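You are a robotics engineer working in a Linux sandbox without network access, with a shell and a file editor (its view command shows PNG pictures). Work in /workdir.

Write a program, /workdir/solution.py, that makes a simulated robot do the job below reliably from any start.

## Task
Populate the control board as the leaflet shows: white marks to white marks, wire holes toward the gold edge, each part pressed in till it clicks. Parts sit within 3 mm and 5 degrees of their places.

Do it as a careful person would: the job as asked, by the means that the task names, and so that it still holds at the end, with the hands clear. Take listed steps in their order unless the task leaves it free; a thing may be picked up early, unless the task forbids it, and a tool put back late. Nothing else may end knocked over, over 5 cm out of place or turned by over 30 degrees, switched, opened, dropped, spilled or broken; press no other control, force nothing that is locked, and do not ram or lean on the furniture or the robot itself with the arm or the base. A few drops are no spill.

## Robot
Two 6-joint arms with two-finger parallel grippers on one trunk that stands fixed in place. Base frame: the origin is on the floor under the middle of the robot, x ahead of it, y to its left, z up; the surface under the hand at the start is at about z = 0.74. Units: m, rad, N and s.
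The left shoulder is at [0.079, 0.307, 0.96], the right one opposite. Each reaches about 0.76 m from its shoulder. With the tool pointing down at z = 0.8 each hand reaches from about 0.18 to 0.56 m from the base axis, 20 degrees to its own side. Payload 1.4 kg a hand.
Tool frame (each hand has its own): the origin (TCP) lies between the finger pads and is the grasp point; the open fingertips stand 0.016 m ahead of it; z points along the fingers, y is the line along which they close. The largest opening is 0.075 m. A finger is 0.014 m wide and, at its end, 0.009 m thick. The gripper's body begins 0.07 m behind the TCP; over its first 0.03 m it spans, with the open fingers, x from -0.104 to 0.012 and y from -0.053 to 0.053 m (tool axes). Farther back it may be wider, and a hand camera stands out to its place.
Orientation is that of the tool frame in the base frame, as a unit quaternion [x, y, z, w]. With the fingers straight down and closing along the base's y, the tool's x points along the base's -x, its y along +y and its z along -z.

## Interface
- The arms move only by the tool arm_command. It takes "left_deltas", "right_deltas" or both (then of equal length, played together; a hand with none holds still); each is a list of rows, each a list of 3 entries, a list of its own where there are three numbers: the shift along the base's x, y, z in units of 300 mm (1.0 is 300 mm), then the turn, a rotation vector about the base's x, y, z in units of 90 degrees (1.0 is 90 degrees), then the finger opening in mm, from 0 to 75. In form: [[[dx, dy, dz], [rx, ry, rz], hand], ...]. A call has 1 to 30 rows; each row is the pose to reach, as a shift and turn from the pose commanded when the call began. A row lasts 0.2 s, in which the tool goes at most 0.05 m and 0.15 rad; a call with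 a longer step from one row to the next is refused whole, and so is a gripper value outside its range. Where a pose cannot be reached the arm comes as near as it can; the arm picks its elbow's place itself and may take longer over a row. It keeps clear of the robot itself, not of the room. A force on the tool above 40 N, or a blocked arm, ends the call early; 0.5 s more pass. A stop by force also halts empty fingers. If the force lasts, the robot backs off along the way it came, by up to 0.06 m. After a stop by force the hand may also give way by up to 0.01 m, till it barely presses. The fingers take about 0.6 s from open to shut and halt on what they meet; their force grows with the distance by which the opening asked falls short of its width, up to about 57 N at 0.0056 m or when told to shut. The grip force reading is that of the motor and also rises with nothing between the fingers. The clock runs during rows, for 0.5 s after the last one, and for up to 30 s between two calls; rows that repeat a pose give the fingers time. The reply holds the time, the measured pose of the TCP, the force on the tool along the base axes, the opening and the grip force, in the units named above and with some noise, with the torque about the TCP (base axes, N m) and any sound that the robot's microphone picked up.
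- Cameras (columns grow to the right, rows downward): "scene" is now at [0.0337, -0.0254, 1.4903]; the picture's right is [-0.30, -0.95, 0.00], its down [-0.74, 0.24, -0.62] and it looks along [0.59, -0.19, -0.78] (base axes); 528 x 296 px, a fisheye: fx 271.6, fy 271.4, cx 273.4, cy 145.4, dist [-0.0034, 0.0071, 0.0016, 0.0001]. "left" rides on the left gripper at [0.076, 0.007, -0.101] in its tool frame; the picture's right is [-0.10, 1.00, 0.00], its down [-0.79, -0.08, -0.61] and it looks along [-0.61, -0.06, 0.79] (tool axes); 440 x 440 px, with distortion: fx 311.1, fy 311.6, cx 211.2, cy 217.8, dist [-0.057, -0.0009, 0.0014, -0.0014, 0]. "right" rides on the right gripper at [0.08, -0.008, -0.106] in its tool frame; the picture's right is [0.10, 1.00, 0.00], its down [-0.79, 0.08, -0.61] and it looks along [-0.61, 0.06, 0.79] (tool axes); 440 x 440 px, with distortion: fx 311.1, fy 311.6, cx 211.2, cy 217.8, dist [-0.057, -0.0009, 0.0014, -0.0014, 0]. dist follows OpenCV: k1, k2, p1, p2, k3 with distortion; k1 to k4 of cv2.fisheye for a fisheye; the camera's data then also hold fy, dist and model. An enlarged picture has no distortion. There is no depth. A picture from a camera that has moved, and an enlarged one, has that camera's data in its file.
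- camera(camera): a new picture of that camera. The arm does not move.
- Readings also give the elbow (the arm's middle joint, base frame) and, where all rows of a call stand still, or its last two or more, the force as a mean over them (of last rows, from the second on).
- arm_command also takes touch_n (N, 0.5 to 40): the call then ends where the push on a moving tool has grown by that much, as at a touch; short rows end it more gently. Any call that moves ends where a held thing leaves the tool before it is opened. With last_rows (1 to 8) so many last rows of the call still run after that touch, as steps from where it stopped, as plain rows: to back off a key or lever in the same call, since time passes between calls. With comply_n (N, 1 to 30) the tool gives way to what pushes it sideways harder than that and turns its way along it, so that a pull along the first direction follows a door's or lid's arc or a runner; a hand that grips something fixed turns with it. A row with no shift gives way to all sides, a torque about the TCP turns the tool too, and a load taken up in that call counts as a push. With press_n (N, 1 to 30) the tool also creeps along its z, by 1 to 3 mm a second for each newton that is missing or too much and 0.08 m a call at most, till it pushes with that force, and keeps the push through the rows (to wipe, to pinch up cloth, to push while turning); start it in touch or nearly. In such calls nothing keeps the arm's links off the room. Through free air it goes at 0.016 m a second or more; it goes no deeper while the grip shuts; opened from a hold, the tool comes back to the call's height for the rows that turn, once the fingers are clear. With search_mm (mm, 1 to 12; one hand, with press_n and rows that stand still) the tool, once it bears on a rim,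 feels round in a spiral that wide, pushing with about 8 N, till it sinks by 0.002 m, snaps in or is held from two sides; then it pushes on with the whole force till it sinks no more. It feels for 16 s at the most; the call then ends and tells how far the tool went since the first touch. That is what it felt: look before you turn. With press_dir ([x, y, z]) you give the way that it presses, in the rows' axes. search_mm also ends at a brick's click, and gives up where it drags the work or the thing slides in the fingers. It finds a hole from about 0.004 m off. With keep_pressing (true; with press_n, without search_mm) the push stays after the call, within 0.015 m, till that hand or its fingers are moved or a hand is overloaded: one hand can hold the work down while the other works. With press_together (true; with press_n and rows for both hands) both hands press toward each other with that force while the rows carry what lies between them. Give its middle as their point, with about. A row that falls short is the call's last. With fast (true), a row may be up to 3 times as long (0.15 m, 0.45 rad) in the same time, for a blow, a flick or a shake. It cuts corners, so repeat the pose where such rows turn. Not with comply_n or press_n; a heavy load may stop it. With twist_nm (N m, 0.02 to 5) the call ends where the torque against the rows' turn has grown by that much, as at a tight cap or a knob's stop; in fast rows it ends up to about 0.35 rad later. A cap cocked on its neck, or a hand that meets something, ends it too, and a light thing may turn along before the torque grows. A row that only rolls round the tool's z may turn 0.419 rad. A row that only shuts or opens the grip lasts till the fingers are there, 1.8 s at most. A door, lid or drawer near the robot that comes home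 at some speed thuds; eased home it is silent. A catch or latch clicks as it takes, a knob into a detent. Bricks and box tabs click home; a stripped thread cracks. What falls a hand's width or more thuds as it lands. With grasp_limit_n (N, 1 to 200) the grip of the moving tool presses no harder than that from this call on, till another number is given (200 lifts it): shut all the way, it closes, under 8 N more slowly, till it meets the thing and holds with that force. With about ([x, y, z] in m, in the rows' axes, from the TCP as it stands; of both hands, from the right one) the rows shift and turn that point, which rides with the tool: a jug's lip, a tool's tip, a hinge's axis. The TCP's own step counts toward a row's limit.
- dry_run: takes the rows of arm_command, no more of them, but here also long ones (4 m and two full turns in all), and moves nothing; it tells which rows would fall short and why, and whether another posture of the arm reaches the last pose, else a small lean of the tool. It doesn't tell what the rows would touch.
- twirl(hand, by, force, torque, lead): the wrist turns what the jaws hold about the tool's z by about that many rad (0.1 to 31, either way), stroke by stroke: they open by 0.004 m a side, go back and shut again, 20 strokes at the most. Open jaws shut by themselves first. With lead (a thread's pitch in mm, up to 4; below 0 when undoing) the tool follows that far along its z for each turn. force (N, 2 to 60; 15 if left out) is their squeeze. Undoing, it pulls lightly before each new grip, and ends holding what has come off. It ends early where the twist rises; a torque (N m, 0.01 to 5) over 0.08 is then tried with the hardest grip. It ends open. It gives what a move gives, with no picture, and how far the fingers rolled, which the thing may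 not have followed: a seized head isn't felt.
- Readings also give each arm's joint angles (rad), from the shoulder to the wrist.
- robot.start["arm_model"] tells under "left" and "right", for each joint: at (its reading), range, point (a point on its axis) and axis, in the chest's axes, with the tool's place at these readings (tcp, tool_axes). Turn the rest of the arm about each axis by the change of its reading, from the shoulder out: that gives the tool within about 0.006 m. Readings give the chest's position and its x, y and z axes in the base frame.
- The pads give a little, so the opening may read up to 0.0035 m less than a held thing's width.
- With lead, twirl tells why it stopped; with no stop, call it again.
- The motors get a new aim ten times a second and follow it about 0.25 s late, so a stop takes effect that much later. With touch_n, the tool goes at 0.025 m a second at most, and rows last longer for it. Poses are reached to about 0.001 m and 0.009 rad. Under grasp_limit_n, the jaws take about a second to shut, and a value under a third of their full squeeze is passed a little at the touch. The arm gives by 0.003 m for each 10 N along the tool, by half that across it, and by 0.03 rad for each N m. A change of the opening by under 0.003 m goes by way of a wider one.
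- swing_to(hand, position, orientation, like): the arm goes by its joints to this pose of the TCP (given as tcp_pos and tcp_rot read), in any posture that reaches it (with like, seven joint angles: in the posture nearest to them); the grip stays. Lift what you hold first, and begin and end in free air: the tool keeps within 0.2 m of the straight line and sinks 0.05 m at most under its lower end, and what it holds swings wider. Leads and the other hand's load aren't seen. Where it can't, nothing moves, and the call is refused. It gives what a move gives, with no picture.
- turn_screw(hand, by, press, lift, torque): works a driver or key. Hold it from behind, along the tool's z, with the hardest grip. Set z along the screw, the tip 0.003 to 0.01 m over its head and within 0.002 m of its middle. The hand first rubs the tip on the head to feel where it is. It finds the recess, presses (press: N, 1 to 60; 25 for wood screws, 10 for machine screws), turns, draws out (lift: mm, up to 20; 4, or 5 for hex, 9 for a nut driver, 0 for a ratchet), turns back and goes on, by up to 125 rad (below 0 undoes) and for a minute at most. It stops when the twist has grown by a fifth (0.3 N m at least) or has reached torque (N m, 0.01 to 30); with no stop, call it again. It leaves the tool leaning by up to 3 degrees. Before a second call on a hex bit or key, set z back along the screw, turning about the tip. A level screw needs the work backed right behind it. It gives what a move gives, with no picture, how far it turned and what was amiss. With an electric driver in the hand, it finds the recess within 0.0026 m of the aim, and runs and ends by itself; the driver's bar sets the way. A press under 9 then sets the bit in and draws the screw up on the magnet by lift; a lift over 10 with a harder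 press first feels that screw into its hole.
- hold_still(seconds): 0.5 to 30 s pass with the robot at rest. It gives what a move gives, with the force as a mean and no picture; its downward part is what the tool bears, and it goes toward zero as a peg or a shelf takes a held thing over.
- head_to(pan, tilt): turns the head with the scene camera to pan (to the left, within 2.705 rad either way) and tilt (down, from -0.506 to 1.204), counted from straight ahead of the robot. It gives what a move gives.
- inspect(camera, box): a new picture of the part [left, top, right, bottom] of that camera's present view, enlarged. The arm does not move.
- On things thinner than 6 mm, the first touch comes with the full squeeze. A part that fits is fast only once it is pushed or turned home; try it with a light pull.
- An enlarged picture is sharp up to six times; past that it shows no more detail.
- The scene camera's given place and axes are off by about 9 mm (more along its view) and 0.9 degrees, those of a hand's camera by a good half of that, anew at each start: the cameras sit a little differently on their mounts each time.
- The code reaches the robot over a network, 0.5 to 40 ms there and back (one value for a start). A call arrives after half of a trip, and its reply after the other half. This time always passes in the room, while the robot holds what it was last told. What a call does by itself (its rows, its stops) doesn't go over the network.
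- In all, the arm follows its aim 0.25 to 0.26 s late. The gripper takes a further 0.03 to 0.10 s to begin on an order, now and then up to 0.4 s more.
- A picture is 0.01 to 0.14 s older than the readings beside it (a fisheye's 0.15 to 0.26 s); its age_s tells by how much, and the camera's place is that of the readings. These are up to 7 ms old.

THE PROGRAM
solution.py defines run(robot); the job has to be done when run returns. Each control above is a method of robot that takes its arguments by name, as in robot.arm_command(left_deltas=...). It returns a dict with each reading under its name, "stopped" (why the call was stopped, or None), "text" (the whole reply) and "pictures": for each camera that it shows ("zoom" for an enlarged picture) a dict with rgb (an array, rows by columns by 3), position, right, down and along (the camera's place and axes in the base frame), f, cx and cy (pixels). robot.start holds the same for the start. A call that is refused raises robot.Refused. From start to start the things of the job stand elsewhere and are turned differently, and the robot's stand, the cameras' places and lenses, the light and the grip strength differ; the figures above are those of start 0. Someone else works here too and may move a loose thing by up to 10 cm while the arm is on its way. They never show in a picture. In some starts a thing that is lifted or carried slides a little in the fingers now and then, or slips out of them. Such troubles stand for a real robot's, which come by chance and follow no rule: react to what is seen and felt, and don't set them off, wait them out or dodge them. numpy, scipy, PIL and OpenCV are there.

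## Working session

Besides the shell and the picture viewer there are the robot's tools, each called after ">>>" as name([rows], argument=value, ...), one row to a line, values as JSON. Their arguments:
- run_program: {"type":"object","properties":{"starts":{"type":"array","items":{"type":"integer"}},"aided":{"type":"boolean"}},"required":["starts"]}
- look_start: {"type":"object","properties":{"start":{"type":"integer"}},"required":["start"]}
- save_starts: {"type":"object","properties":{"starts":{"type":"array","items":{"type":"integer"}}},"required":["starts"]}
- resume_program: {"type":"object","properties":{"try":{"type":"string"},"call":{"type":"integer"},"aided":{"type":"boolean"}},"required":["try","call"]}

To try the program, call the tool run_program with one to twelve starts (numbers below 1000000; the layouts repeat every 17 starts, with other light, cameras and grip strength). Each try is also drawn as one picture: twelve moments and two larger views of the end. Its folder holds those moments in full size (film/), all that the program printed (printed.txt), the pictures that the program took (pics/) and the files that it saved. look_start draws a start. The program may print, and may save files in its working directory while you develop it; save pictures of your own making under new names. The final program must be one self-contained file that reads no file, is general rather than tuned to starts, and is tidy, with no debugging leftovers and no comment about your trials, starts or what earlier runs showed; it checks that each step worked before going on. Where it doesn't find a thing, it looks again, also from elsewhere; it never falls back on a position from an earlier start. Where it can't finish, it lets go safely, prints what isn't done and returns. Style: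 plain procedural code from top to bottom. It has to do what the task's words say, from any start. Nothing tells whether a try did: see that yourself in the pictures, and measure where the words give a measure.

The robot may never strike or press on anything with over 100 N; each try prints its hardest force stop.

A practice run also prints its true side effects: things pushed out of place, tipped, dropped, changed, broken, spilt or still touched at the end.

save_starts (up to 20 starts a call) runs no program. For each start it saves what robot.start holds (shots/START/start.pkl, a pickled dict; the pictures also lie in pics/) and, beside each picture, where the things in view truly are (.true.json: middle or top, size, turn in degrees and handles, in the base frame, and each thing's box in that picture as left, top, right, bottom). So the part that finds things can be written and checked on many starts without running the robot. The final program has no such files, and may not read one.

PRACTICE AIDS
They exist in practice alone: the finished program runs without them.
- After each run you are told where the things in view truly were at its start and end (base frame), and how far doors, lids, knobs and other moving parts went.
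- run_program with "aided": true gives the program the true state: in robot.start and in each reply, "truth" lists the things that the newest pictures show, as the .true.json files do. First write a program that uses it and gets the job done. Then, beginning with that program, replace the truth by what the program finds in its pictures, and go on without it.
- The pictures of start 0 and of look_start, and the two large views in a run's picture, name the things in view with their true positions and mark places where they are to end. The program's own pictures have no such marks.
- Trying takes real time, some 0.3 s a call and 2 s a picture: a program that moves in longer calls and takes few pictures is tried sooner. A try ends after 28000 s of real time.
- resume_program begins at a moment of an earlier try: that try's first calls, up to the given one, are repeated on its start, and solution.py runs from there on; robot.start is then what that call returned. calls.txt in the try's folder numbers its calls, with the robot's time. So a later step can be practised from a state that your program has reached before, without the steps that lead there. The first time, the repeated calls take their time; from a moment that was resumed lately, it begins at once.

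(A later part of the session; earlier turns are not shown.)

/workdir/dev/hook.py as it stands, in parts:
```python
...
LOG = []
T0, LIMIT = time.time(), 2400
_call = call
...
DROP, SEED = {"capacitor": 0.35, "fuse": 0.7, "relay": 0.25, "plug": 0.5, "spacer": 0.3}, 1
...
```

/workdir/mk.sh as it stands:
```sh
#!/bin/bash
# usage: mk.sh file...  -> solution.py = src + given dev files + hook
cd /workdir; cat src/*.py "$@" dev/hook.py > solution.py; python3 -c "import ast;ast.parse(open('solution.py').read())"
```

```bash
cd /workdir; awk '$1>=262 && $1<=447' runs/037_start42/dbg.txt | grep -vE "board|fallen |survey" | cut -c1-170 | head -70
```

```text
262 closer capacitor score=0.83 at=[-23.6  12.2   9.9] up=[0.2 1.  0.1] fallen=True
262    truth round blue capacitor off_est=[ 0.6 -0.2 -0.9] yaw=-90.00 tilt=45 est_tilt=85.11
263 drag left after=1.69 cost=0.00 shift=[-6.  10.4  0. ]
267 seen capacitor score=0.84 shift=[ 0.3 -0.4 -1.1] yaw=-2.93
274    dragged miss=[ 0.7  0.6 -0.8] felt=[-3.1  1.1  3.4]
275    dragged miss=[ 0.3 -2.4 -0.3] felt=[ 2.9 -3.1  5.2]
276    dragged miss=[-0.2 -5.6 -0.5] felt=[ 2.4 -4.3  4.8]
295 closer capacitor score=0.83 at=[-26.2  13.7  10. ] up=[0.4 0.9 0.1] fallen=True
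295    truth round blue capacitor off_est=[ 0.2  0.3 -2. ] yaw=-90.00 tilt=27 est_tilt=85.24
296 drag left after=1.93 cost=0.00 shift=[-2.1 11.8  0. ]
300 seen capacitor score=0.84 shift=[-0.1 -0.7 -1.3] yaw=-2.92
305    dragged miss=[-0.2  0.2 -0.7] felt=[0.5 0.9 3.1]
306    dragged miss=[ 0.3 -4.4 -0.5] felt=[ 1.9 -4.2  5. ]
307    dragged miss=[ 0.7 -8.6 -0.5] felt=[ 2.9 -4.3  4.7]
327 closer capacitor score=0.84 at=[-26.5  15.    9.6] up=[ 0.5  0.9 -0.1] fallen=True
327    truth round blue capacitor off_est=[ 0.5  1.  -1.6] yaw=-90.00 tilt=27 est_tilt=93.85
328 drag left after=2.16 cost=0.00 shift=[ 2.1 11.8  0. ]
332 seen capacitor score=0.82 shift=[ 0.3 -0.3 -1.3] yaw=2.28
336    dragged miss=[ 1.3  0.8 -0.2] felt=[ 0.3 -0.6  4.6]
337    dragged miss=[ 0.8 -2.6 -0.7] felt=[ 1.5 -2.3  6. ]
338    dragged miss=[ 3.8 10.7 -3.6] felt=[-0.3 -0.1  1.3]
358 closer capacitor score=0.86 at=[-21.8  18.9   9.8] up=[ 0.   1.  -0.1] fallen=True
358    truth round blue capacitor off_est=[-0.2  0.1 -0.8] yaw=-87.00 tilt=44 est_tilt=94.37
359 drag left after=2.53 cost=0.00 shift=[-6.  10.4  0. ]
363 seen capacitor score=0.82 shift=[ 0.1 -1.2 -0.9] yaw=2.23
368    dragged miss=[ 1.2  0.7 -0.2] felt=[-1.3  0.1  4. ]
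369    dragged miss=[-3.  -1.  -0.4] felt=[ 2.2 -2.1  5.5]
370    dragged miss=[-4.7  8.4 -0.9] felt=[ 2.  -0.7  3.1]
390 closer capacitor score=0.82 at=[-29.5  24.2   9.8] up=[-0.4  0.9  0.1] fallen=True
390    truth round blue capacitor off_est=[ 0.5  0.8 -0.8] yaw=-88.00 tilt=5 est_tilt=84.85
391 choice left cost=1.93 tilt=-40.22 width=18.00 at=[-29.5  24.2   9.8]
395 seen capacitor score=0.73 shift=[0.8 3.9 0.6] yaw=3.70
397 down miss=[-2.9 -2.   1.9 -0.4 -0.2 -0.2] height=7.75 spare=10
398 shut gap=16.30 width=18.00
402 grasp score=0.52 change=[ 10.1 147.4  13.9  -0.5   0.2  -1.7]
403    truth round blue capacitor off_est=[-0.2 -5.4 -3.1] off_goal=[ 2.  -0.9 23. ] yaw=-92.00 tilt=8
406 entered miss=[ 0.1 -2.  13.8] tilt=-43.45
408 entered miss=[ 1.2 -1.6 14.5] tilt=-43.45
411 entered miss=[ 1.4 -1.7 14.4] tilt=-43.45
416 entered miss=[ 0.5 -1.5 14.4] tilt=-43.45
420 entered miss=[-0.8 -0.7 14.4] tilt=-43.45
421    truth round blue capacitor off_est=[-0.2 -5.2 -2.4] off_goal=[-1.  -5.9 12. ] yaw=-91.00 tilt=6
422 pressed force=5 miss=[-3.   4.1 -2.1 -1.4 -0.9 13.2] felt=[-1.   1.4  6.5]
423 pressed force=12 miss=[ 5.9 10.4 -5.2 -2.2  0.4  6.4] felt=[-1.   0.3 11.4]
424 eased miss=[ 7.   3.8 -6.3 -1.   0.5  6.4] felt=[-3.7 -0.3 -0.5]
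427 wiggle travel=3.40
428 pressed force=5 miss=[ 9.8  8.1  1.3 -1.4  1.7  4.3] felt=[-1.6  1.8  7.9]
429 pressed force=12 miss=[10.6 13.6  4.  -1.6  2.6  2.8] felt=[-2.1  1.4 15.6]
430 eased miss=[ 0.5 10.4  1.1 -0.9  1.4  5.1] felt=[-2.4 -1.2 -1. ]
436 stands score=0.77 miss=[ 0.8 -0.7  5.2] turned=127.25
436 thumb cost=0.00 tilt=-0.00
440 pressed force=5 miss=[-1.2 -1.3  3.5 -0.5  0.6  7. ] felt=[-1.2  0.7  8.2]
441 pressed force=12 miss=[ 0.3 -2.9  1.5 -0.1  0.9  5.9] felt=[-0.6  0.9 12.6]
442 pressed force=19 miss=[ 4.5 -0.2  3.5 -0.5  1.4  3.8] felt=[ 0.5  0.8 21.8]
443       ! snap None []
443 pressed force=26 miss=[-1.6  6.2 -1.5 -2.4  0.  -3.2] felt=[ 1.2  0.5 27.6]
444 eased miss=[-7.4  2.1 -1.5 -1.  -1.2  0.8] felt=[1.1 0.8 3. ]
446 left clicked=True
447    truth round blue capacitor off_est=[-0.   0.1 -1. ] off_goal=[-0.   0.1 -1. ] yaw=-90.00 tilt=9
447 ===== capacitor
```

```bash
cd /workdir; python3 - <<'E'
import re
s=open('dev/hook.py').read()
s=re.sub(r'DROP, SEED = .*','DROP, SEED = {}, 0',s); s=s.replace('LIMIT = time.time(), 2400','LIMIT = time.time(), 3600')
open('dev/hook.py','w').write(s)
E
./mk.sh; grep -n "DROP, SEED\|LIMIT =" solution.py
```

```text
2024:T0, LIMIT = time.time(), 3600
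2091:DROP, SEED = {}, 0
```

>>> run_program(starts=[51,52,53,54,55,56,57,58,59,60,61,62])

```text
start 51: the program ran to its end; ended at 1064 s after 679 calls; force stops 0; side effects: none; picture: runs/038_start51/film.png
truly, at the start (base frame, m): long chip middle [0.458, 0.138, 0.745], turned -133.0 degrees; short chip middle [0.516, 0.279, 0.745], turned 51.0 degrees; round blue capacitor middle [0.43, -0.26, 0.767], turned -144.0 degrees; round blue capacitor middle [0.43, -0.31, 0.767], turned -144.0 degrees; round blue capacitor middle [0.43, -0.36, 0.767], turned -144.0 degrees; orange plug-in relay middle [0.397, 0.422, 0.755], turned -130.0 degrees; orange plug-in relay middle [0.551, 0.113, 0.755], turned -134.0 degrees; black plug-in relay middle [0.273, 0.051, 0.755], turned -54.0 degrees; red plug-in fuse middle [0.354, -0.254, 0.743], turned -169.0 degrees; yellow plug-in fuse middle [0.279, -0.006, 0.743], turned -101.0 degrees; purple plug-in fuse middle [0.277, -0.253, 0.743], turned -62.0 degrees; green terminal plug middle [0.371, -0.435, 0.751], turned -12.0 degrees; grey terminal plug middle [0.556, -0.238, 0.751], turned -143.0 degrees; white spacer middle [0.35, -0.214, 0.754], turned -135.0 degrees; display module middle [0.421, 0.218, 0.745], turned 164.0 degrees; control board middle [0.39, -0.03, 0.763], turned -90.0 degrees
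truly, at the end (base frame, m): long chip middle [0.39, 0.038, 0.761], turned -90.0 degrees; short chip middle [0.39, -0.052, 0.763], turned -91.0 degrees; round blue capacitor middle [0.338, -0.006, 0.767], turned -90.0 degrees; round blue capacitor middle [0.338, -0.07, 0.767], turned -90.0 degrees; round blue capacitor middle [0.338, 0.058, 0.767], turned -90.0 degrees; black plug-in relay middle [0.447, -0.068, 0.772], turned -90.0 degrees; orange plug-in relay middle [0.448, 0.024, 0.772], turned 90.0 degrees; orange plug-in relay middle [0.447, -0.022, 0.772], turned -90.0 degrees; black plug-in relay middle [0.447, 0.07, 0.772], turned 91.0 degrees; red plug-in fuse middle [0.378, -0.129, 0.767], turned 90.0 degrees; yellow plug-in fuse middle [0.351, -0.129, 0.767], turned 90.0 degrees; green terminal plug middle [0.456, -0.126, 0.768], turned -90.0 degrees; grey terminal plug middle [0.416, -0.126, 0.767], turned -90.0 degrees; white spacer middle [0.39, -0.004, 0.77], turned -177.0 degrees; white spacer middle [0.39, 0.08, 0.77], turned -45.0 degrees; display module middle [0.39, 0.038, 0.783], turned 90.0 degrees

start 52: the program ran to its end; ended at 83 s after 40 calls; force stops 0; side effects: none; picture: runs/038_start52/film.png
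truly, at the start (base frame, m): long chip middle [0.53, 0.379, 0.745], turned -142.0 degrees; short chip middle [0.45, 0.243, 0.745], turned -149.0 degrees; round blue capacitor middle [0.48, -0.16, 0.767], turned -144.0 degrees; round blue capacitor middle [0.48, -0.21, 0.767], turned -144.0 degrees; round blue capacitor middle [0.48, -0.26, 0.767], turned -144.0 degrees; black plug-in relay middle [0.409, 0.305, 0.755], turned 15.0 degrees; orange plug-in relay middle [0.462, 0.311, 0.755], turned -162.0 degrees; orange plug-in relay middle [0.507, 0.222, 0.755], turned 20.0 degrees; black plug-in relay middle [0.552, 0.435, 0.755], turned -13.0 degrees; red plug-in fuse middle [0.681, -0.239, 0.743], turned 112.0 degrees; yellow plug-in fuse middle [0.319, 0.055, 0.743], turned 3.0 degrees; purple plug-in fuse middle [0.348, -0.392, 0.743], turned -151.0 degrees; green terminal plug middle [0.624, -0.228, 0.751], turned -125.0 degrees; grey terminal plug middle [0.604, -0.143, 0.751], turned 178.0 degrees; white spacer middle [0.481, 0.374, 0.754], turned -159.0 degrees; white spacer middle [0.602, 0.024, 0.754], turned -32.0 degrees
truly, at the end (base frame, m): long chip middle [0.53, 0.379, 0.745], turned -142.0 degrees; short chip middle [0.45, 0.243, 0.745], turned -149.0 degrees; black plug-in relay middle [0.409, 0.305, 0.755], turned 15.0 degrees; orange plug-in relay middle [0.462, 0.311, 0.755], turned -162.0 degrees; orange plug-in relay middle [0.507, 0.222, 0.755], turned 20.0 degrees; black plug-in relay middle [0.552, 0.435, 0.755], turned -13.0 degrees; yellow plug-in fuse middle [0.319, 0.055, 0.743], turned 3.0 degrees; white spacer middle [0.481, 0.374, 0.754], turned -159.0 degrees; white spacer middle [0.602, 0.024, 0.754], turned -32.0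 degrees; display module middle [0.603, 0.232, 0.745], turned 7.0 degrees; control board middle [0.44, 0.07, 0.763], turned -90.0 degrees; leaflet middle [0.833, 0.024, 0.873], turned -82.0 degrees
File "solution.py", line 961, in along
    return np.vstack([np.linspace(a, b, int(np.ceil(norm(b - a) / step)), endpoint=False)
                                        ~~~^^^^^^^^^^^^^^^^^^^^^^^^^^^^^
ValueError: cannot convert float NaN to integer

start 53: the program ran to its end; ended at 1243 s after 799 calls; force stops 0; side effects: none; picture: runs/038_start53/film.png
truly, at the start (base frame, m): long chip middle [0.559, 0.241, 0.745], turned -89.0 degrees; short chip middle [0.263, 0.441, 0.745], turned -18.0 degrees; round blue capacitor middle [0.43, -0.21, 0.767], turned -144.0 degrees; round blue capacitor middle [0.43, -0.26, 0.767], turned -144.0 degrees; round blue capacitor middle [0.43, -0.31, 0.767], turned -144.0 degrees; black plug-in relay middle [0.412, 0.38, 0.755], turned 41.0 degrees; orange plug-in relay middle [0.279, 0.278, 0.755], turned 55.0 degrees; orange plug-in relay middle [0.664, 0.228, 0.755], turned -60.0 degrees; black plug-in relay middle [0.302, 0.366, 0.755], turned 34.0 degrees; red plug-in fuse middle [0.354, -0.16, 0.743], turned 97.0 degrees; yellow plug-in fuse middle [0.29, -0.169, 0.743], turned 77.0 degrees; purple plug-in fuse middle [0.56, 0.002, 0.743], turned 53.0 degrees; green terminal plug middle [0.543, -0.138, 0.751], turned 105.0 degrees; grey terminal plug middle [0.442, -0.376, 0.751], turned 9.0 degrees; white spacer middle [0.522, 0.088, 0.754], turned 43.0 degrees; display module middle [0.382, 0.27, 0.745], turned 65.0 degrees
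truly, at the end (base frame, m): long chip middle [0.39, 0.089, 0.762], turned -90.0 degrees; short chip middle [0.39, -0.002, 0.763], turned -90.0 degrees; round blue capacitor middle [0.338, 0.044, 0.767], turned -90.0 degrees; round blue capacitor middle [0.338, -0.02, 0.766], turned -90.0 degrees; round blue capacitor middle [0.338, 0.108, 0.767], turned -90.0 degrees; black plug-in relay middle [0.447, 0.12, 0.772], turned 90.0 degrees; orange plug-in relay middle [0.448, 0.074, 0.772], turned 90.0 degrees; orange plug-in relay middle [0.448, 0.029, 0.773], turned -90.0 degrees; black plug-in relay middle [0.448, -0.018, 0.772], turned -90.0 degrees; purple plug-in fuse middle [0.324, -0.079, 0.767], turned 90.0 degrees; green terminal plug middle [0.456, -0.076, 0.767], turned -90.0 degrees; grey terminal plug middle [0.416, -0.076, 0.767], turned -90.0 degrees; white spacer middle [0.39, 0.046, 0.77], turned 52.0 degrees; white spacer middle [0.39, 0.13, 0.77], turned -63.0 degrees; display module middle [0.39, 0.088, 0.783], turned -90.0 degrees

start 54: the program ran to its end; ended at 1176 s after 822 calls; force stops 0; side effects: none; picture: runs/038_start54/film.png
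truly, at the start (base frame, m): long chip middle [0.348, 0.223, 0.745], turned -39.0 degrees; short chip middle [0.349, 0.393, 0.745], turned 177.0 degrees; round blue capacitor middle [0.48, -0.21, 0.767], turned -144.0 degrees; round blue capacitor middle [0.48, -0.26, 0.767], turned -144.0 degrees; round blue capacitor middle [0.48, -0.31, 0.767], turned -144.0 degrees; black plug-in relay middle [0.662, 0.138, 0.755], turned 72.0 degrees; orange plug-in relay middle [0.52, 0.28, 0.755], turned 111.0 degrees; orange plug-in relay middle [0.583, 0.123, 0.755], turned 120.0 degrees; black plug-in relay middle [0.602, -0.048, 0.755], turned 1.0 degrees; red plug-in fuse middle [0.411, -0.413, 0.743], turned -173.0 degrees; yellow plug-in fuse middle [0.427, -0.175, 0.743], turned -98.0 degrees; purple plug-in fuse middle [0.349, -0.429, 0.743], turned -151.0 degrees; green terminal plug middle [0.64, -0.22, 0.751], turned 95.0 degrees; grey terminal plug middle [0.517, -0.369, 0.751], turned -47.0 degrees; white spacer middle [0.65, -0.153, 0.754], turned -93.0 degrees; white spacer middle [0.519, -0.165, 0.754], turned -106.0 degrees
truly, at the end (base frame, m): long chip middle [0.44, 0.088, 0.762], turned -91.0 degrees; short chip middle [0.44, -0.003, 0.762], turned -90.0 degrees; round blue capacitor middle [0.388, 0.043, 0.767], turned -90.0 degrees; round blue capacitor middle [0.388, -0.021, 0.766], turned -90.0 degrees; round blue capacitor middle [0.388, 0.107, 0.767], turned -90.0 degrees; black plug-in relay middle [0.498, 0.119, 0.772], turned 90.0 degrees; orange plug-in relay middle [0.498, 0.074, 0.772], turned 90.0 degrees; orange plug-in relay middle [0.498, 0.027, 0.772], turned 90.0 degrees; black plug-in relay middle [0.497, -0.018, 0.772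], turned -91.0 degrees; yellow plug-in fuse middle [0.401, -0.08, 0.767], turned 90.0 degrees; green terminal plug middle [0.506, -0.077, 0.768], turned -90.0 degrees; white spacer middle [0.44, 0.046, 0.77], turned -48.0 degrees; white spacer middle [0.44, 0.13, 0.77], turned -15.0 degrees; display module middle [0.44, 0.088, 0.783], turned 90.0 degrees

start 55: the program ran to its end; ended at 1091 s after 693 calls; force stops 0; side effects: none; picture: runs/038_start55/film.png
truly, at the start (base frame, m): long chip middle [0.454, 0.29, 0.745], turned -99.0 degrees; short chip middle [0.511, 0.374, 0.745], turned -44.0 degrees; round blue capacitor middle [0.48, -0.16, 0.767], turned -144.0 degrees; round blue capacitor middle [0.48, -0.26, 0.767], turned -144.0 degrees; black plug-in relay middle [0.41, 0.396, 0.755], turned -144.0 degrees; orange plug-in relay middle [0.506, 0.279, 0.755], turned 39.0 degrees; orange plug-in relay middle [0.345, 0.255, 0.755], turned 27.0 degrees; red plug-in fuse middle [0.494, -0.356, 0.743], turned 98.0 degrees; yellow plug-in fuse middle [0.432, -0.123, 0.743], turned 109.0 degrees; purple plug-in fuse middle [0.642, -0.108, 0.743], turned -153.0 degrees; green terminal plug middle [0.315, -0.003, 0.751], turned 147.0 degrees; grey terminal plug middle [0.322, -0.331, 0.751], turned -139.0 degrees; white spacer middle [0.548, -0.114, 0.754], turned -162.0 degrees; white spacer middle [0.397, 0.314, 0.754], turned -115.0 degrees; display module middle [0.624, 0.163, 0.745], turned -125.0 degrees; control board middle [0.44, 0.07, 0.763], turned -90.0 degrees
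truly, at the end (base frame, m): long chip middle [0.44, 0.138, 0.763], turned -90.0 degrees; short chip middle [0.44, 0.048, 0.761], turned -90.0 degrees; round blue capacitor middle [0.388, 0.029, 0.767], turned -90.0 degrees; round blue capacitor middle [0.388, 0.093, 0.767], turned -90.0 degrees; round blue capacitor middle [0.388, 0.157, 0.767], turned -90.0 degrees; black plug-in relay middle [0.498, 0.17, 0.772], turned 90.0 degrees; orange plug-in relay middle [0.498, 0.078, 0.772], turned -91.0 degrees; orange plug-in relay middle [0.498, 0.124, 0.772], turned -91.0 degrees; black plug-in relay middle [0.498, 0.032, 0.772], turned -89.0 degrees; yellow plug-in fuse middle [0.401, -0.03, 0.767], turned 90.0 degrees; purple plug-in fuse middle [0.374, -0.029, 0.767], turned 90.0 degrees; green terminal plug middle [0.506, -0.026, 0.768], turned -90.0 degrees; grey terminal plug middle [0.466, -0.027, 0.767], turned -90.0 degrees; white spacer middle [0.44, 0.096, 0.77], turned -101.0 degrees; white spacer middle [0.44, 0.18, 0.77], turned 111.0 degrees; display module middle [0.44, 0.138, 0.783], turned 90.0 degrees

start 56: the program ran to its end; ended at 1034 s after 746 calls; force stops 0; side effects: none; picture: runs/038_start56/film.png
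truly, at the start (base frame, m): long chip middle [0.33, 0.318, 0.745], turned 79.0 degrees; short chip middle [0.283, 0.283, 0.745], turned 129.0 degrees; round blue capacitor middle [0.43, -0.16, 0.767], turned -144.0 degrees; round blue capacitor middle [0.43, -0.21, 0.767], turned -144.0 degrees; round blue capacitor middle [0.43, -0.26, 0.767], turned -144.0 degrees; black plug-in relay middle [0.454, 0.253, 0.755], turned -150.0 degrees; orange plug-in relay middle [0.472, 0.337, 0.755], turned -127.0 degrees; orange plug-in relay middle [0.377, 0.262, 0.755], turned -46.0 degrees; black plug-in relay middle [0.426, 0.392, 0.755], turned -100.0 degrees; red plug-in fuse middle [0.617, -0.197, 0.743], turned -46.0 degrees; yellow plug-in fuse middle [0.299, -0.314, 0.743], turned -37.0 degrees; purple plug-in fuse middle [0.257, -0.175, 0.743], turned -25.0 degrees; green terminal plug middle [0.263, -0.108, 0.751], turned -25.0 degrees; grey terminal plug middle [0.566, -0.075, 0.751], turned 31.0 degrees; white spacer middle [0.378, -0.133, 0.754], turned 135.0 degrees; white spacer middle [0.522, -0.11, 0.754], turned 118.0 degrees
truly, at the end (base frame, m): long chip middle [0.39, 0.139, 0.761], turned -90.0 degrees; short chip middle [0.39, 0.048, 0.762], turned -90.0 degrees; round blue capacitor middle [0.338, 0.094, 0.767], turned -90.0 degrees; round blue capacitor middle [0.338, 0.03, 0.767], turned -90.0 degrees; round blue capacitor middle [0.338, 0.158, 0.767], turned -90.0 degrees; black plug-in relay middle [0.447, 0.033, 0.772], turned 90.0 degrees; orange plug-in relay middle [0.448, 0.125, 0.772], turned -90.0 degrees; orange plug-in relay middle [0.448, 0.079, 0.772], turned -90.0 degrees; black plug-in relay middle [0.448, 0.17, 0.772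], turned -90.0 degrees; green terminal plug middle [0.456, -0.025, 0.768], turned -91.0 degrees; grey terminal plug middle [0.416, -0.025, 0.768], turned -90.0 degrees; white spacer middle [0.39, 0.18, 0.77], turned 164.0 degrees; display module middle [0.39, 0.138, 0.783], turned -90.0 degrees

start 57: the program ran to its end; ended at 1387 s after 909 calls; force stops 0; side effects: none; picture: runs/038_start57/film.png
truly, at the start (base frame, m): long chip middle [0.429, 0.459, 0.745], turned -145.0 degrees; short chip middle [0.261, 0.429, 0.745], turned -34.0 degrees; round blue capacitor middle [0.38, -0.11, 0.767], turned -144.0 degrees; round blue capacitor middle [0.38, -0.16, 0.767], turned -144.0 degrees; round blue capacitor middle [0.38, -0.21, 0.767], turned -144.0 degrees; black plug-in relay middle [0.244, 0.322, 0.755], turned -75.0 degrees; orange plug-in relay middle [0.537, 0.508, 0.755], turned 77.0 degrees; orange plug-in relay middle [0.639, 0.35, 0.755], turned -122.0 degrees; black plug-in relay middle [0.545, 0.228, 0.755], turned 7.0 degrees; red plug-in fuse middle [0.223, -0.067, 0.743], turned -164.0 degrees; yellow plug-in fuse middle [0.205, 0.006, 0.743], turned 100.0 degrees; purple plug-in fuse middle [0.247, -0.202, 0.743], turned -61.0 degrees; green terminal plug middle [0.536, -0.001, 0.751], turned -86.0 degrees; grey terminal plug middle [0.218, -0.245, 0.751], turned -81.0 degrees; white spacer middle [0.392, -0.065, 0.754], turned -77.0 degrees; white spacer middle [0.421, -0.25, 0.754], turned 81.0 degrees
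truly, at the end (base frame, m): long chip middle [0.34, 0.188, 0.762], turned -90.0 degrees; short chip middle [0.34, 0.098, 0.762], turned -90.0 degrees; round blue capacitor middle [0.288, 0.143, 0.767], turned -90.0 degrees; round blue capacitor middle [0.288, 0.079, 0.767], turned -90.0 degrees; round blue capacitor middle [0.288, 0.208, 0.767], turned -90.0 degrees; black plug-in relay middle [0.398, 0.082, 0.772], turned -90.0 degrees; orange plug-in relay middle [0.398, 0.175, 0.772], turned 90.0 degrees; orange plug-in relay middle [0.398, 0.129, 0.772], turned -90.0 degrees; black plug-in relay middle [0.397, 0.22, 0.772], turned -90.0 degrees; red plug-in fuse middle [0.328, 0.021, 0.767], turned 90.0 degrees; yellow plug-in fuse middle [0.301, 0.021, 0.767], turned 90.0 degrees; purple plug-in fuse middle [0.274, 0.02, 0.767], turned 90.0 degrees; green terminal plug middle [0.406, 0.025, 0.767], turned -90.0 degrees; grey terminal plug middle [0.366, 0.024, 0.767], turned -90.0 degrees; white spacer middle [0.4, -0.059, 0.746], turned -30.0 degrees; display module middle [0.478, 0.359, 0.745], turned -102.0 degrees
FAILED spacer
Not done: the spacer is not seated at right pin.
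Not done: the display is not seated at right pin.

start 58: the program ran to its end; ended at 1165 s after 717 calls; force stops 0; side effects: none; picture: runs/038_start58/film.png
truly, at the start (base frame, m): long chip middle [0.458, 0.326, 0.745], turned -180.0 degrees; short chip middle [0.536, 0.28, 0.745], turned 95.0 degrees; round blue capacitor middle [0.48, -0.26, 0.767], turned -144.0 degrees; round blue capacitor middle [0.48, -0.31, 0.767], turned -144.0 degrees; round blue capacitor middle [0.48, -0.36, 0.767], turned -144.0 degrees; orange plug-in relay middle [0.323, 0.016, 0.755], turned -62.0 degrees; orange plug-in relay middle [0.634, -0.124, 0.755], turned 95.0 degrees; black plug-in relay middle [0.392, 0.227, 0.755], turned -178.0 degrees; red plug-in fuse middle [0.626, -0.223, 0.743], turned 78.0 degrees; yellow plug-in fuse middle [0.429, -0.23, 0.743], turned 110.0 degrees; purple plug-in fuse middle [0.574, -0.1, 0.743], turned 107.0 degrees; green terminal plug middle [0.576, -0.337, 0.751], turned -158.0 degrees; grey terminal plug middle [0.594, -0.151, 0.751], turned -14.0 degrees; white spacer middle [0.625, -0.311, 0.754], turned -178.0 degrees; white spacer middle [0.588, -0.189, 0.754], turned 123.0 degrees; display module middle [0.601, 0.038, 0.745], turned -68.0 degrees
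truly, at the end (base frame, m): long chip middle [0.44, 0.038, 0.762], turned -90.0 degrees; short chip middle [0.44, -0.052, 0.762], turned -90.0 degrees; round blue capacitor middle [0.388, -0.006, 0.767], turned -90.0 degrees; round blue capacitor middle [0.388, -0.07, 0.767], turned -90.0 degrees; round blue capacitor middle [0.388, 0.058, 0.767], turned -90.0 degrees; black plug-in relay middle [0.497, -0.068, 0.772], turned 90.0 degrees; orange plug-in relay middle [0.497, 0.024, 0.772], turned 90.0 degrees; orange plug-in relay middle [0.497, -0.022, 0.772], turned 89.0 degrees; black plug-in relay middle [0.498, 0.07, 0.772], turned 90.0 degrees; red plug-in fuse middle [0.428, -0.129, 0.767], turned 90.0 degrees; yellow plug-in fuse middle [0.401, -0.129, 0.767], turned 90.0 degrees; purple plug-in fuse middle [0.374, -0.129, 0.767], turned 90.0 degrees; green terminal plug middle [0.506, -0.126, 0.768], turned -90.0 degrees; grey terminal plug middle [0.466, -0.126, 0.768], turned -90.0 degrees; white spacer middle [0.44, -0.004, 0.77], turned -117.0 degrees; white spacer middle [0.44, 0.08, 0.77], turned 168.0 degrees

start 59: the program ran to its end; ended at 1363 s after 922 calls; force stops 0; side effects: none; picture: runs/038_start59/film.png
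truly, at the start (base frame, m): long chip middle [0.654, 0.113, 0.745], turned -1.0 degrees; short chip middle [0.401, 0.349, 0.745], turned 88.0 degrees; round blue capacitor middle [0.53, -0.11, 0.767], turned -144.0 degrees; round blue capacitor middle [0.53, -0.16, 0.767], turned -144.0 degrees; round blue capacitor middle [0.53, -0.21, 0.767], turned -144.0 degrees; black plug-in relay middle [0.416, 0.419, 0.755], turned -152.0 degrees; orange plug-in relay middle [0.591, 0.517, 0.755], turned -154.0 degrees; orange plug-in relay middle [0.466, 0.459, 0.755], turned -168.0 degrees; black plug-in relay middle [0.518, 0.356, 0.755], turned -164.0 degrees; red plug-in fuse middle [0.585, -0.112, 0.743], turned -161.0 degrees; yellow plug-in fuse middle [0.628, -0.24, 0.743], turned 63.0 degrees; purple plug-in fuse middle [0.628, 0.056, 0.743], turned 1.0 degrees; green terminal plug middle [0.474, -0.214, 0.751], turned 150.0 degrees; grey terminal plug middle [0.493, -0.269, 0.751], turned -15.0 degrees; white spacer middle [0.551, -0.063, 0.754], turned 116.0 degrees; white spacer middle [0.373, -0.055, 0.754], turned -143.0 degrees
truly, at the end (base frame, m): long chip middle [0.49, 0.188, 0.762], turned -89.0 degrees; short chip middle [0.49, 0.097, 0.763], turned -90.0 degrees; round blue capacitor middle [0.438, 0.208, 0.767], turned -90.0 degrees; round blue capacitor middle [0.438, 0.143, 0.768], turned -90.0 degrees; round blue capacitor middle [0.438, 0.079, 0.767], turned -90.0 degrees; black plug-in relay middle [0.548, 0.219, 0.772], turned -90.0 degrees; orange plug-in relay middle [0.548, 0.127, 0.773], turned 91.0 degrees; orange plug-in relay middle [0.548, 0.173, 0.772], turned -90.0 degrees; black plug-in relay middle [0.547, 0.082, 0.772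], turned -90.0 degrees; purple plug-in fuse middle [0.424, 0.02, 0.767], turned 90.0 degrees; green terminal plug middle [0.556, 0.024, 0.768], turned -90.0 degrees; grey terminal plug middle [0.516, 0.024, 0.767], turned -90.0 degrees; white spacer middle [0.49, 0.146, 0.77], turned -62.0 degrees; white spacer middle [0.49, 0.23, 0.77], turned -81.0 degrees; display module middle [0.49, 0.188, 0.783], turned 90.0 degrees

start 60: the program ran to its end; ended at 1049 s after 696 calls; force stops 0; side effects: none; picture: runs/038_start60/film.png
truly, at the start (base frame, m): long chip middle [0.387, 0.157, 0.745], turned -21.0 degrees; short chip middle [0.399, 0.252, 0.745], turned -105.0 degrees; round blue capacitor middle [0.53, -0.31, 0.767], turned -144.0 degrees; round blue capacitor middle [0.53, -0.36, 0.767], turned -144.0 degrees; black plug-in relay middle [0.665, 0.052, 0.755], turned -22.0 degrees; orange plug-in relay middle [0.545, 0.346, 0.755], turned 144.0 degrees; orange plug-in relay middle [0.542, 0.191, 0.755], turned 106.0 degrees; black plug-in relay middle [0.457, 0.236, 0.755], turned 93.0 degrees; yellow plug-in fuse middle [0.451, -0.291, 0.745], turned 123.0 degrees; green terminal plug middle [0.378, -0.204, 0.751], turned -161.0 degrees; grey terminal plug middle [0.623, -0.195, 0.751], turned 74.0 degrees; white spacer middle [0.517, 0.149, 0.754], turned 65.0 degrees; display module middle [0.628, 0.245, 0.745], turned -84.0 degrees; control board middle [0.49, -0.03, 0.763], turned -90.0 degrees
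truly, at the end (base frame, m): long chip middle [0.49, 0.039, 0.762], turned -90.0 degrees; short chip middle [0.49, -0.052, 0.763], turned -89.0 degrees; round blue capacitor middle [0.438, -0.07, 0.767], turned -90.0 degrees; round blue capacitor middle [0.438, -0.006, 0.767], turned -90.0 degrees; round blue capacitor middle [0.438, 0.058, 0.767], turned -90.0 degrees; black plug-in relay middle [0.548, -0.068, 0.772], turned -90.0 degrees; orange plug-in relay middle [0.547, 0.024, 0.772], turned 90.0 degrees; orange plug-in relay middle [0.547, -0.022, 0.772], turned 90.0 degrees; black plug-in relay middle [0.547, 0.07, 0.772], turned 90.0 degrees; green terminal plug middle [0.556, -0.125, 0.768], turned -90.0 degrees; white spacer middle [0.49, -0.004, 0.77], turned -112.0 degrees; white spacer middle [0.49, 0.08, 0.77], turned -99.0 degrees; display module middle [0.49, 0.038, 0.783], turned 90.0 degrees

start 61: the program ran to its end; ended at 992 s after 664 calls; force stops 0; side effects: none; picture: runs/038_start61/film.png
truly, at the start (base frame, m): long chip middle [0.42, 0.369, 0.745], turned 167.0 degrees; short chip middle [0.358, 0.446, 0.745], turned -83.0 degrees; round blue capacitor middle [0.48, -0.16, 0.767], turned -144.0 degrees; round blue capacitor middle [0.48, -0.21, 0.767], turned -144.0 degrees; round blue capacitor middle [0.48, -0.26, 0.767], turned -144.0 degrees; black plug-in relay middle [0.543, 0.367, 0.755], turned 35.0 degrees; orange plug-in relay middle [0.32, 0.144, 0.755], turned 29.0 degrees; orange plug-in relay middle [0.574, 0.068, 0.755], turned -37.0 degrees; black plug-in relay middle [0.46, 0.311, 0.755], turned 154.0 degrees; red plug-in fuse middle [0.338, -0.246, 0.743], turned 157.0 degrees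; yellow plug-in fuse middle [0.544, -0.166, 0.743], turned 15.0 degrees; green terminal plug middle [0.343, -0.316, 0.751], turned 101.0 degrees; grey terminal plug middle [0.648, -0.076, 0.751], turned -85.0 degrees; white spacer middle [0.553, -0.086, 0.754], turned -7.0 degrees; white spacer middle [0.59, -0.046, 0.754], turned -18.0 degrees; display module middle [0.575, 0.214, 0.745], turned 61.0 degrees
truly, at the end (base frame, m): long chip middle [0.44, 0.138, 0.762], turned -90.0 degrees; short chip middle [0.44, 0.048, 0.762], turned -89.0 degrees; round blue capacitor middle [0.388, 0.093, 0.767], turned -90.0 degrees; round blue capacitor middle [0.388, 0.029, 0.766], turned -90.0 degrees; round blue capacitor middle [0.388, 0.157, 0.767], turned -90.0 degrees; black plug-in relay middle [0.497, 0.032, 0.773], turned 90.0 degrees; orange plug-in relay middle [0.498, 0.124, 0.772], turned -90.0 degrees; orange plug-in relay middle [0.498, 0.078, 0.772], turned -90.0 degrees; black plug-in relay middle [0.498, 0.17, 0.772], turned 90.0 degrees; green terminal plug middle [0.506, -0.026, 0.767], turned -90.0 degrees; grey terminal plug middle [0.466, -0.026, 0.768], turned -90.0 degrees; white spacer middle [0.44, 0.096, 0.77], turned 23.0 degrees; white spacer middle [0.44, 0.18, 0.77], turned -4.0 degrees; display module middle [0.44, 0.138, 0.783], turned -90.0 degrees

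start 62: the program ran to its end; ended at 968 s after 640 calls; force stops 0; side effects: none; picture: runs/038_start62/film.png
truly, at the start (base frame, m): long chip middle [0.268, 0.201, 0.745], turned 104.0 degrees; short chip middle [0.28, 0.27, 0.745], turned -79.0 degrees; round blue capacitor middle [0.38, -0.21, 0.767], turned -144.0 degrees; round blue capacitor middle [0.38, -0.26, 0.767], turned -144.0 degrees; round blue capacitor middle [0.38, -0.31, 0.767], turned -144.0 degrees; black plug-in relay middle [0.344, 0.378, 0.755], turned -21.0 degrees; orange plug-in relay middle [0.318, 0.432, 0.755], turned -5.0 degrees; orange plug-in relay middle [0.574, 0.266, 0.755], turned -5.0 degrees; black plug-in relay middle [0.338, 0.299, 0.755], turned 179.0 degrees; red plug-in fuse middle [0.437, -0.364, 0.743], turned -27.0 degrees; purple plug-in fuse middle [0.537, -0.075, 0.743], turned 175.0 degrees; green terminal plug middle [0.228, -0.171, 0.751], turned -165.0 degrees; grey terminal plug middle [0.53, -0.241, 0.751], turned -9.0 degrees; white spacer middle [0.547, 0.076, 0.754], turned -113.0 degrees; white spacer middle [0.383, 0.216, 0.754], turned -28.0 degrees; display module middle [0.512, 0.278, 0.745], turned 91.0 degrees
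truly, at the end (base frame, m): long chip middle [0.34, 0.088, 0.762], turned -90.0 degrees; short chip middle [0.34, -0.003, 0.762], turned -90.0 degrees; round blue capacitor middle [0.288, 0.043, 0.766], turned -90.0 degrees; round blue capacitor middle [0.288, -0.021, 0.767], turned -90.0 degrees; round blue capacitor middle [0.288, 0.107, 0.766], turned -90.0 degrees; black plug-in relay middle [0.398, 0.12, 0.772], turned -90.0 degrees; orange plug-in relay middle [0.398, 0.074, 0.772], turned -90.0 degrees; orange plug-in relay middle [0.398, 0.028, 0.772], turned -91.0 degrees; black plug-in relay middle [0.398, -0.018, 0.772], turned 90.0 degrees; yellow plug-in fuse middle [0.301, -0.079, 0.767], turned 90.0 degrees; green terminal plug middle [0.406, -0.076, 0.767], turned -90.0 degrees; grey terminal plug middle [0.367, -0.076, 0.768], turned -90.0 degrees; white spacer middle [0.34, 0.046, 0.77], turned -84.0 degrees; white spacer middle [0.34, 0.13, 0.77], turned -178.0 degrees; display module middle [0.34, 0.088, 0.783], turned 90.0 degrees
```

```bash
cd /workdir; python3 dev/sum.py 038 | cut -c1-220; cat runs/038_start52/dbg.txt | cut -c1-1500; cat src/10_kin.py src/30_cal.py
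```

```text
038_start51 17 orarel@279:survey1,closer1 yelfus@419:wiggle1 | 
038_start52 0  |  np.vstack([np.linspace(a, b, int(np.ceil(norm(b - a) / step)), endpoint=False)
                                        ~~~^^^^^^^^^^^^^^^^^^^^^^^^^^^^^
ValueError: cannot convert float NaN to integer
038_start53 17 lonchi@60:wiggle1,thumb1 cap@203:layover2 orarel@300:wiggle1,lowscore1,thumb1 redfus@397:survey2,closer1,drag1 yelfus@503:entered7 | 
038_start54 17 lonchi@61:wiggle1,thumb1 blarel@232:wiggle1,thumb1 blarel@339:wiggle5,nosight7,entered11 spa@725:entered7 | 
038_start55 17 lonchi@59:wiggle1,thumb1 shochi@98:wiggle1,thumb1 cap@140:stop1,survey1,slid1,closer1 blarel@350:wiggle1,slid1,thumb1 | 
038_start56 17 lonchi@58:wiggle1,thumb1 cap@172:layover2 dis@665:survey1,drag1 | 
038_start57 16 cap@157:wiggle1,thumb1 purfus@451:survey1,drag1 spa@651:survey1,layover13,drag1,FAILED | FAILED spacer
Not done: the spacer is not seated at right pin.
Not done: the display is not seated at right pin.
038_start58 17 shochi@96:wiggle1,thumb1 cap@191:layover2 orarel@329:survey1,closer1 purfus@525:LOST1,stop1,survey1 | 
038_start59 17 lonchi@60:wiggle1,thumb1 cap@135:wiggle1,survey1,thumb1 cap@214:wiggle1,survey1,thumb1 greplu@674:nosight3 spa@722:survey1,drag1 spa@851:layover2 | 
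038_start60 17  | 
038_start61 17 cap@104:wiggle1,thumb1 cap@169:layover2 greplu@506:slid1 | 
038_start62 17  | 
36 learnt left n=10 fit=[  2.4   6.4   0.1   0.8  17.6  50.    3.5   2.1  -2.6   1.8  -1.1  -6.1   0.1 -10.5  -1.9  -2.1   1.7  -0.8] table=[505.8 -15.   -0.8]
40 CRASH Traceback (most recent call last): |   File "solution.py", line 2046, in run |     _run(robot) |     ~~~~^^^^^^^ |   File "solution.py", line 2000, in run |     ready = prepare() |   File "solution.py", line 1911, in prepare |     if not learn_arm(hand): |            ~~~~~~~~~^^^^^^ |   File "solution.py", line 937, in learn_arm |     if travel(hand, poses[done[-1]], 0.04): |        ~~~~~~^^^^^^^^^^^^^^^^^^^^^^^^^^^^^ |   File "solution.py", line 1103, in travel |     paths.append((path_clearance(hand, path), path)) |                   ~~~~~~~~~~~~~~^^^^^^^^^^^^ |   File "solution.py", line 1086, in path_clearance |     poses = np.array([tool_at(hand, angles) for angles in along(q, 0.05)]) |                                                           ~~~~~^^^^^^^^^ |   File "solution.py", line 961, in along |     return np.vstack([np.linspace(a, b, int(np.ceil(norm(b - a) / step)), endpoint=False) |                                         ~~~^^^^^^^^^^^^^^^^^^^^^^^^^^^^^ | ValueError: cannot convert float NaN to integer | 

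# ---------------------------------------------------------------- the arms' geometry

LOW = np.array([-2.583, -1.536, 0.035, -1.536, 0.035, -2.059])
HIGH = np.array([3.019, 2.059, 3.054, 1.536, 3.107, 2.059])
DOWN = turn(Y, 180)
CHEST = 0.96 * Z


def forward(hand, q):
    """The tool's pose in the robot's base frame, and each joint's axis and a point on it."""
    s = SIDE[hand]
    links = [([0.06, 0.3 * s, 0.96], -s * Z, 0), ([0.02, 0, 0], Y, 0), ([0, 0, 0.264], Y, np.pi / 2),
             ([0.245, 0, 0.06], Y, np.pi / 2), ([0, 0, -0.074], s * X, np.pi / 2), ([0, 0, 0], s * Z, 0)]
    T, axes, points = np.eye(4), [], []
    for (offset, axis, zero), angle in zip(links, q):
        T = T @ pose(offset, rot(axis * (angle - zero)))
        axes.append(T[:3, :3] @ axis)
        points.append(T[:3, 3])
    return T @ DOWN @ pose([0.044, 0, 0.1663]), np.array(axes), np.array(points)


def backward(hand, T):
    """Joint angles for tool poses (..., 4, 4) in the base frame; NaN where they are out of reach."""
    s = SIDE[hand]
    x, z = T[..., :3, 0], T[..., :3, 2]
    w = T[..., :3, 3] - 0.1663 * z - 0.044 * x - [0.06, 0.3 * s, 0.96]
    a = np.arctan2(w[..., 1], w[..., 0])
    out = np.stack([np.cos(a), np.sin(a), 0 * a], -1)
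    side = np.stack([-np.sin(a), np.cos(a), 0 * a], -1)
    b = np.arctan2(-(z * out).sum(-1), -z[..., 2])
    c = np.arcsin(np.clip((z * side).sum(-1), -1, 1))
    ahead = out * np.cos(b)[..., None] - Z * np.sin(b)[..., None]
    d = np.arctan2((T[..., :3, 1] * ahead).sum(-1) * -1, -(x * ahead).sum(-1))
    r = np.hypot(w[..., 0], w[..., 1]) - 0.02 + 0.074 * np.sin(b)
    h = w[..., 2] + 0.074 * np.cos(b)
    upper, fore = 0.264, np.hypot(0.245, 0.06)
    k = (r * r + h * h - upper ** 2 - fore ** 2) / (2 * upper * fore)
    bend = np.arccos(np.where(np.abs(k) < 1, k, np.nan))
    shoulder = np.arctan2(r, h) - np.arctan2(fore * np.sin(bend), upper + fore * np.cos(bend))
    elbow = bend + np.arctan2(0.06, 0.245)
    return np.stack([-s * a, shoulder, elbow, np.pi + b - shoulder - elbow, np.pi / 2 + s * c, s * d], -1)


def sag(q):
    """How far the wrist's joints give under the gripper's weight."""
    return np.sin(q[..., 1:4].sum(-1, keepdims=True)) * [0, 0, 0, 0.017, 0, 0] + np.cos(q) * [0, 0, 0, 0, 0.008, 0]


def tool_at(hand, q):
    """Where the tool truly is when the motors read q."""
    arm = S[hand]
    return arm["base"] @ forward(hand, q + arm["offsets"] + sag(q))[0]


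def joints_for(hand, T):
    """What the motors read when the tool truly is at T."""
    arm = S[hand]
    q = backward(hand, inv(arm["base"]) @ T) - arm["offsets"]
    return q - sag(q - sag(q))


def as_read(hand, T):
    """The pose that the robot reads when the tool truly is at T."""
    return forward(hand, joints_for(hand, T))[0]


def room(hand, T):
    """How far (rad) the joints stay from their ends and the arm from its full stretch; below 0 out of reach."""
    q = joints_for(hand, T)
    ends = np.minimum(q - LOW, HIGH - q).min(-1)
    return np.nan_to_num(np.minimum(ends, np.minimum(q[..., 2] - 0.4, 2.85 - q[..., 2]) / 2), nan=-1)


def joints(hand):
    return np.delete(S["now"][hand + "_joint angles"], 2)


def tool(hand):
    return tool_at(hand, joints(hand))


def read_pose(hand):
    now = S["now"]
    return pose(now[hand + "_tcp_pos"], Rotation.from_quat(now[hand + "_tcp_rot"]).as_matrix())


# ---------------------------------------------------------------- cameras and calibration

def call(name, **arguments):
    reply = getattr(S["robot"], name)(**arguments)
    if "left_tcp_pos" in reply:
        S["now"] = reply
    heard = str(reply.get("heard"))
    S["clicks"] += ("snap" in heard or "click" in heard) - ("pop" in heard)
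    return reply


def enlarge(camera, middle, half):
    """An enlarged picture round a pixel of the camera's plain view, with the camera's pose as best known."""
    height, width = S["lens"][camera]["rgb"].shape[:2]
    u, v = np.clip(middle, half, [width - half, height - half]).astype(int).tolist()
    picture = call("inspect", camera=camera, box=[u - half, v - half, u + half, v + half])["pictures"]["zoom"]
    T = S["scene"] if camera == "scene" else tool(camera) @ S[camera]["mount"]
    view = {"rgb": picture["rgb"], "f": picture["f"], "c": np.array([picture["cx"], picture["cy"]]), "T": T}
    return dict(view, given=given_pose(picture)) if camera == "scene" else dict(view, fingers=fingers(camera))


def zoom(camera, point, radius):
    """An enlarged picture that shows a ball of this radius round the point."""
    lens = S["lens"][camera]
    d = apply(inv(S["scene"] if camera == "scene" else tool(camera) @ S[camera]["mount"]), point)
    slope = norm(d[:2]) / d[2] + 1e-9
    bent = np.arctan(slope) if camera == "scene" else slope * (1 + lens["dist"][0] * slope ** 2)
    middle = [lens["cx"], lens["cy"]] + lens["f"] * d[:2] / d[2] * bent / slope
    height, width = lens["rgb"].shape[:2]
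    return enlarge(camera, middle, int(np.clip(lens["f"] * radius / norm(d), width / 12, height / 2)))


def find_board():
    """Aim the head at the bench and fix the scene camera's pose, and roughly the robot's, from the board."""
    for pan, tilt in ((0, 1.0), (0.15, 1.1), (-0.15, 0.9)):
        call("head_to", pan=pan, tilt=tilt)
        red, green, blue = cv2.split(np.float32(call("camera", camera="scene")["pictures"]["scene"]["rgb"]))
        mask = np.uint8((green > 1.3 * red) & (green > 1.15 * blue))
        count, _, stats, middles = cv2.connectedComponentsWithStats(cv2.morphologyEx(mask, cv2.MORPH_CLOSE, np.ones((7, 7))))
        if count < 2:
            continue
        view = enlarge("scene", middles[1 + stats[1:, cv2.CC_STAT_AREA].argmax()], 52)
        view["T"] = view["given"]
        middle = on_plane(view, np.array([view["rgb"].shape[1::-1]]) / 2, 0.74 - TABLE)[0]
        view["T"] = pose(-middle) @ view["given"]
        found = register(view, spread(0.03, 0.03), 0.04)
        if found:
            S["scene"] = found[0]["T"]
            eye = S["scene"][:3, 3] - view["given"][:3, 3]
            return pose([eye[0], eye[1], TABLE - 0.74])
    return None


def calibrate(hand):
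    """Fit the joints' offsets, the camera's mount and the arm's base to all of this hand's views of the board."""
    arm = S[hand]
    weight = np.diag(1 / np.repeat([0.012, 0.05, 0.012, 0.009, 0.012, 0.015], 3) ** 2)
    for rest in (3, 2, 1, 0):
        arm["offsets"] = arm["fit"][:6]
        arm["mount"] = nudge(arm["given mount"], arm["fit"][6:12])
        arm["base"] = nudge(S["base"] @ pose(CHEST), arm["fit"][12:]) @ pose(-CHEST)
        H, slope = weight.copy(), -weight @ arm["fit"]
        for q, seen, cover in arm["views"] if rest else []:
            T, axes, points = forward(hand, q + arm["offsets"] + sag(q))
            eye = T @ arm["mount"]
            J = np.zeros((6, 18))
            J[:, :6] = np.c_[axes, np.cross(axes, eye[:3, 3] - points)].T
            J[:3, 6:9] = J[3:, 9:12] = T[:3, :3]
            J[:, 12:] = np.eye(6)
            J[3:, 12:15] = np.cross(np.eye(3), eye[:3, 3] - CHEST).T
            trust = np.linalg.inv(cover + 0.0012 ** 2 * J[:, :6] @ J[:, :6].T + spread(0.001, 0.0003))
            miss = gap(arm["base"] @ eye, seen)
            trust /= 1 + miss @ trust @ miss / 30
            H, slope = H + J.T @ trust @ J, slope + J.T @ trust @ miss
        arm["fit"] = arm["fit"] + bool(rest) * np.linalg.solve(H, slope)


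def sight_board(hand, point, radius):
    """Measure the hand camera's pose from the vias round a point of the board, and make the arm's model agree."""
    arm = S[hand]
    view = zoom(hand, point, radius)
    known = len(arm["views"]) > 7
    found = register(view, spread(0.01, 0.003) if known else spread(0.06, 0.02), 0.009 if known else 0.04)
    if found:
        arm["views"].append((joints(hand), found[0]["T"], found[1]))
        calibrate(hand)
        model, doubt = tool(hand) @ arm["mount"], spread(0.002, 0.001)
        best = nudge(model, doubt @ np.linalg.solve(doubt + found[1], gap(model, found[0]["T"])))
        arm["base"] = best @ inv(model) @ arm["base"]
    return bool(found)


def sight_near(hand, point):
    """Sight the board close to a point, or farther inward if too few vias show there."""
    return any(sight_board(hand, point * [share, share, 0], radius) for share, radius in ((0.8, 0.06), (0.6, 0.11), (0.3, 0.08)))


def fingers(hand):
    half = S["now"][hand + "_finger_gap"] / 2
    return [{"name": name, "T": tool(hand) @ pose(s * half * Y), "margin": 0.0012} for name, s in (("finger +", 1), ("finger -", -1))]


def viewpoints(hand, point):
    """Poses of the tool from which its camera looks down on the point, ahead of the fingers; and the rays to it."""
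    chance, eye = np.random.default_rng(1), S[hand]["mount"][:3, 3]
    poses = np.array([pose(point, rot(np.r_[chance.normal(0, 0.35, 2), 0])) @ turn(Z, chance.uniform(-180, 180)) @ DOWN
                      @ pose(-eye - chance.uniform(0.2, 0.33) * np.array([-0.4, 0, 0.92])) for _ in range(600)])
    rays = (poses @ S[hand]["mount"])[:, :3, 3] - point
    good = (room(hand, poses) > 0.2) & (clearance(poses, 0.075, 2) > 0.06) & (rays[:, 2] > 0.7 * norm(rays))
    return poses[good], rays[good]


def learn_arm(hand):
    """Look at the board in postures that differ as much as they can; tells whether enough of these views served."""
    point = 0.02 * SIDE[hand] * Y
    poses = viewpoints(hand, point)[0]
    angles, done = joints_for(hand, poses) * [2, 2, 2, 1.5, 1.5, 0.6], []
    for count in (10, 4, 4):
        chosen = [] if done else [norm(angles - angles.mean(0)).argmin()]
        while len(chosen) < count:
            chosen.append(norm(angles[:, None] - angles[done + chosen]).min(1).argmax())
        while chosen:
            done.append(min(chosen, key=lambda i: norm(joints_for(hand, poses[i]) - joints(hand))))
            chosen.remove(done[-1])
            if travel(hand, poses[done[-1]], 0.04):
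                sight_board(hand, point, 0.085)
        if len(S[hand]["views"]) > 7:
            return True
    return False


def set_up(robot):
    start = robot.start
    S.update(robot=robot, now=start, lens=start["pictures"], scene=np.eye(4), clicks=0, loose=[],
             fixed=[{"name": "frame", "T": np.eye(4)}])
    for hand in SIDE:
        mount = inv(read_pose(hand)) @ given_pose(start["pictures"][hand])
        S[hand] = {"base": np.eye(4), "offsets": np.zeros(6), "fit": np.zeros(18), "views": [], "mount": mount,
                   "given mount": mount, "opening": 75, "held": None, "aim": joints(hand)}
```

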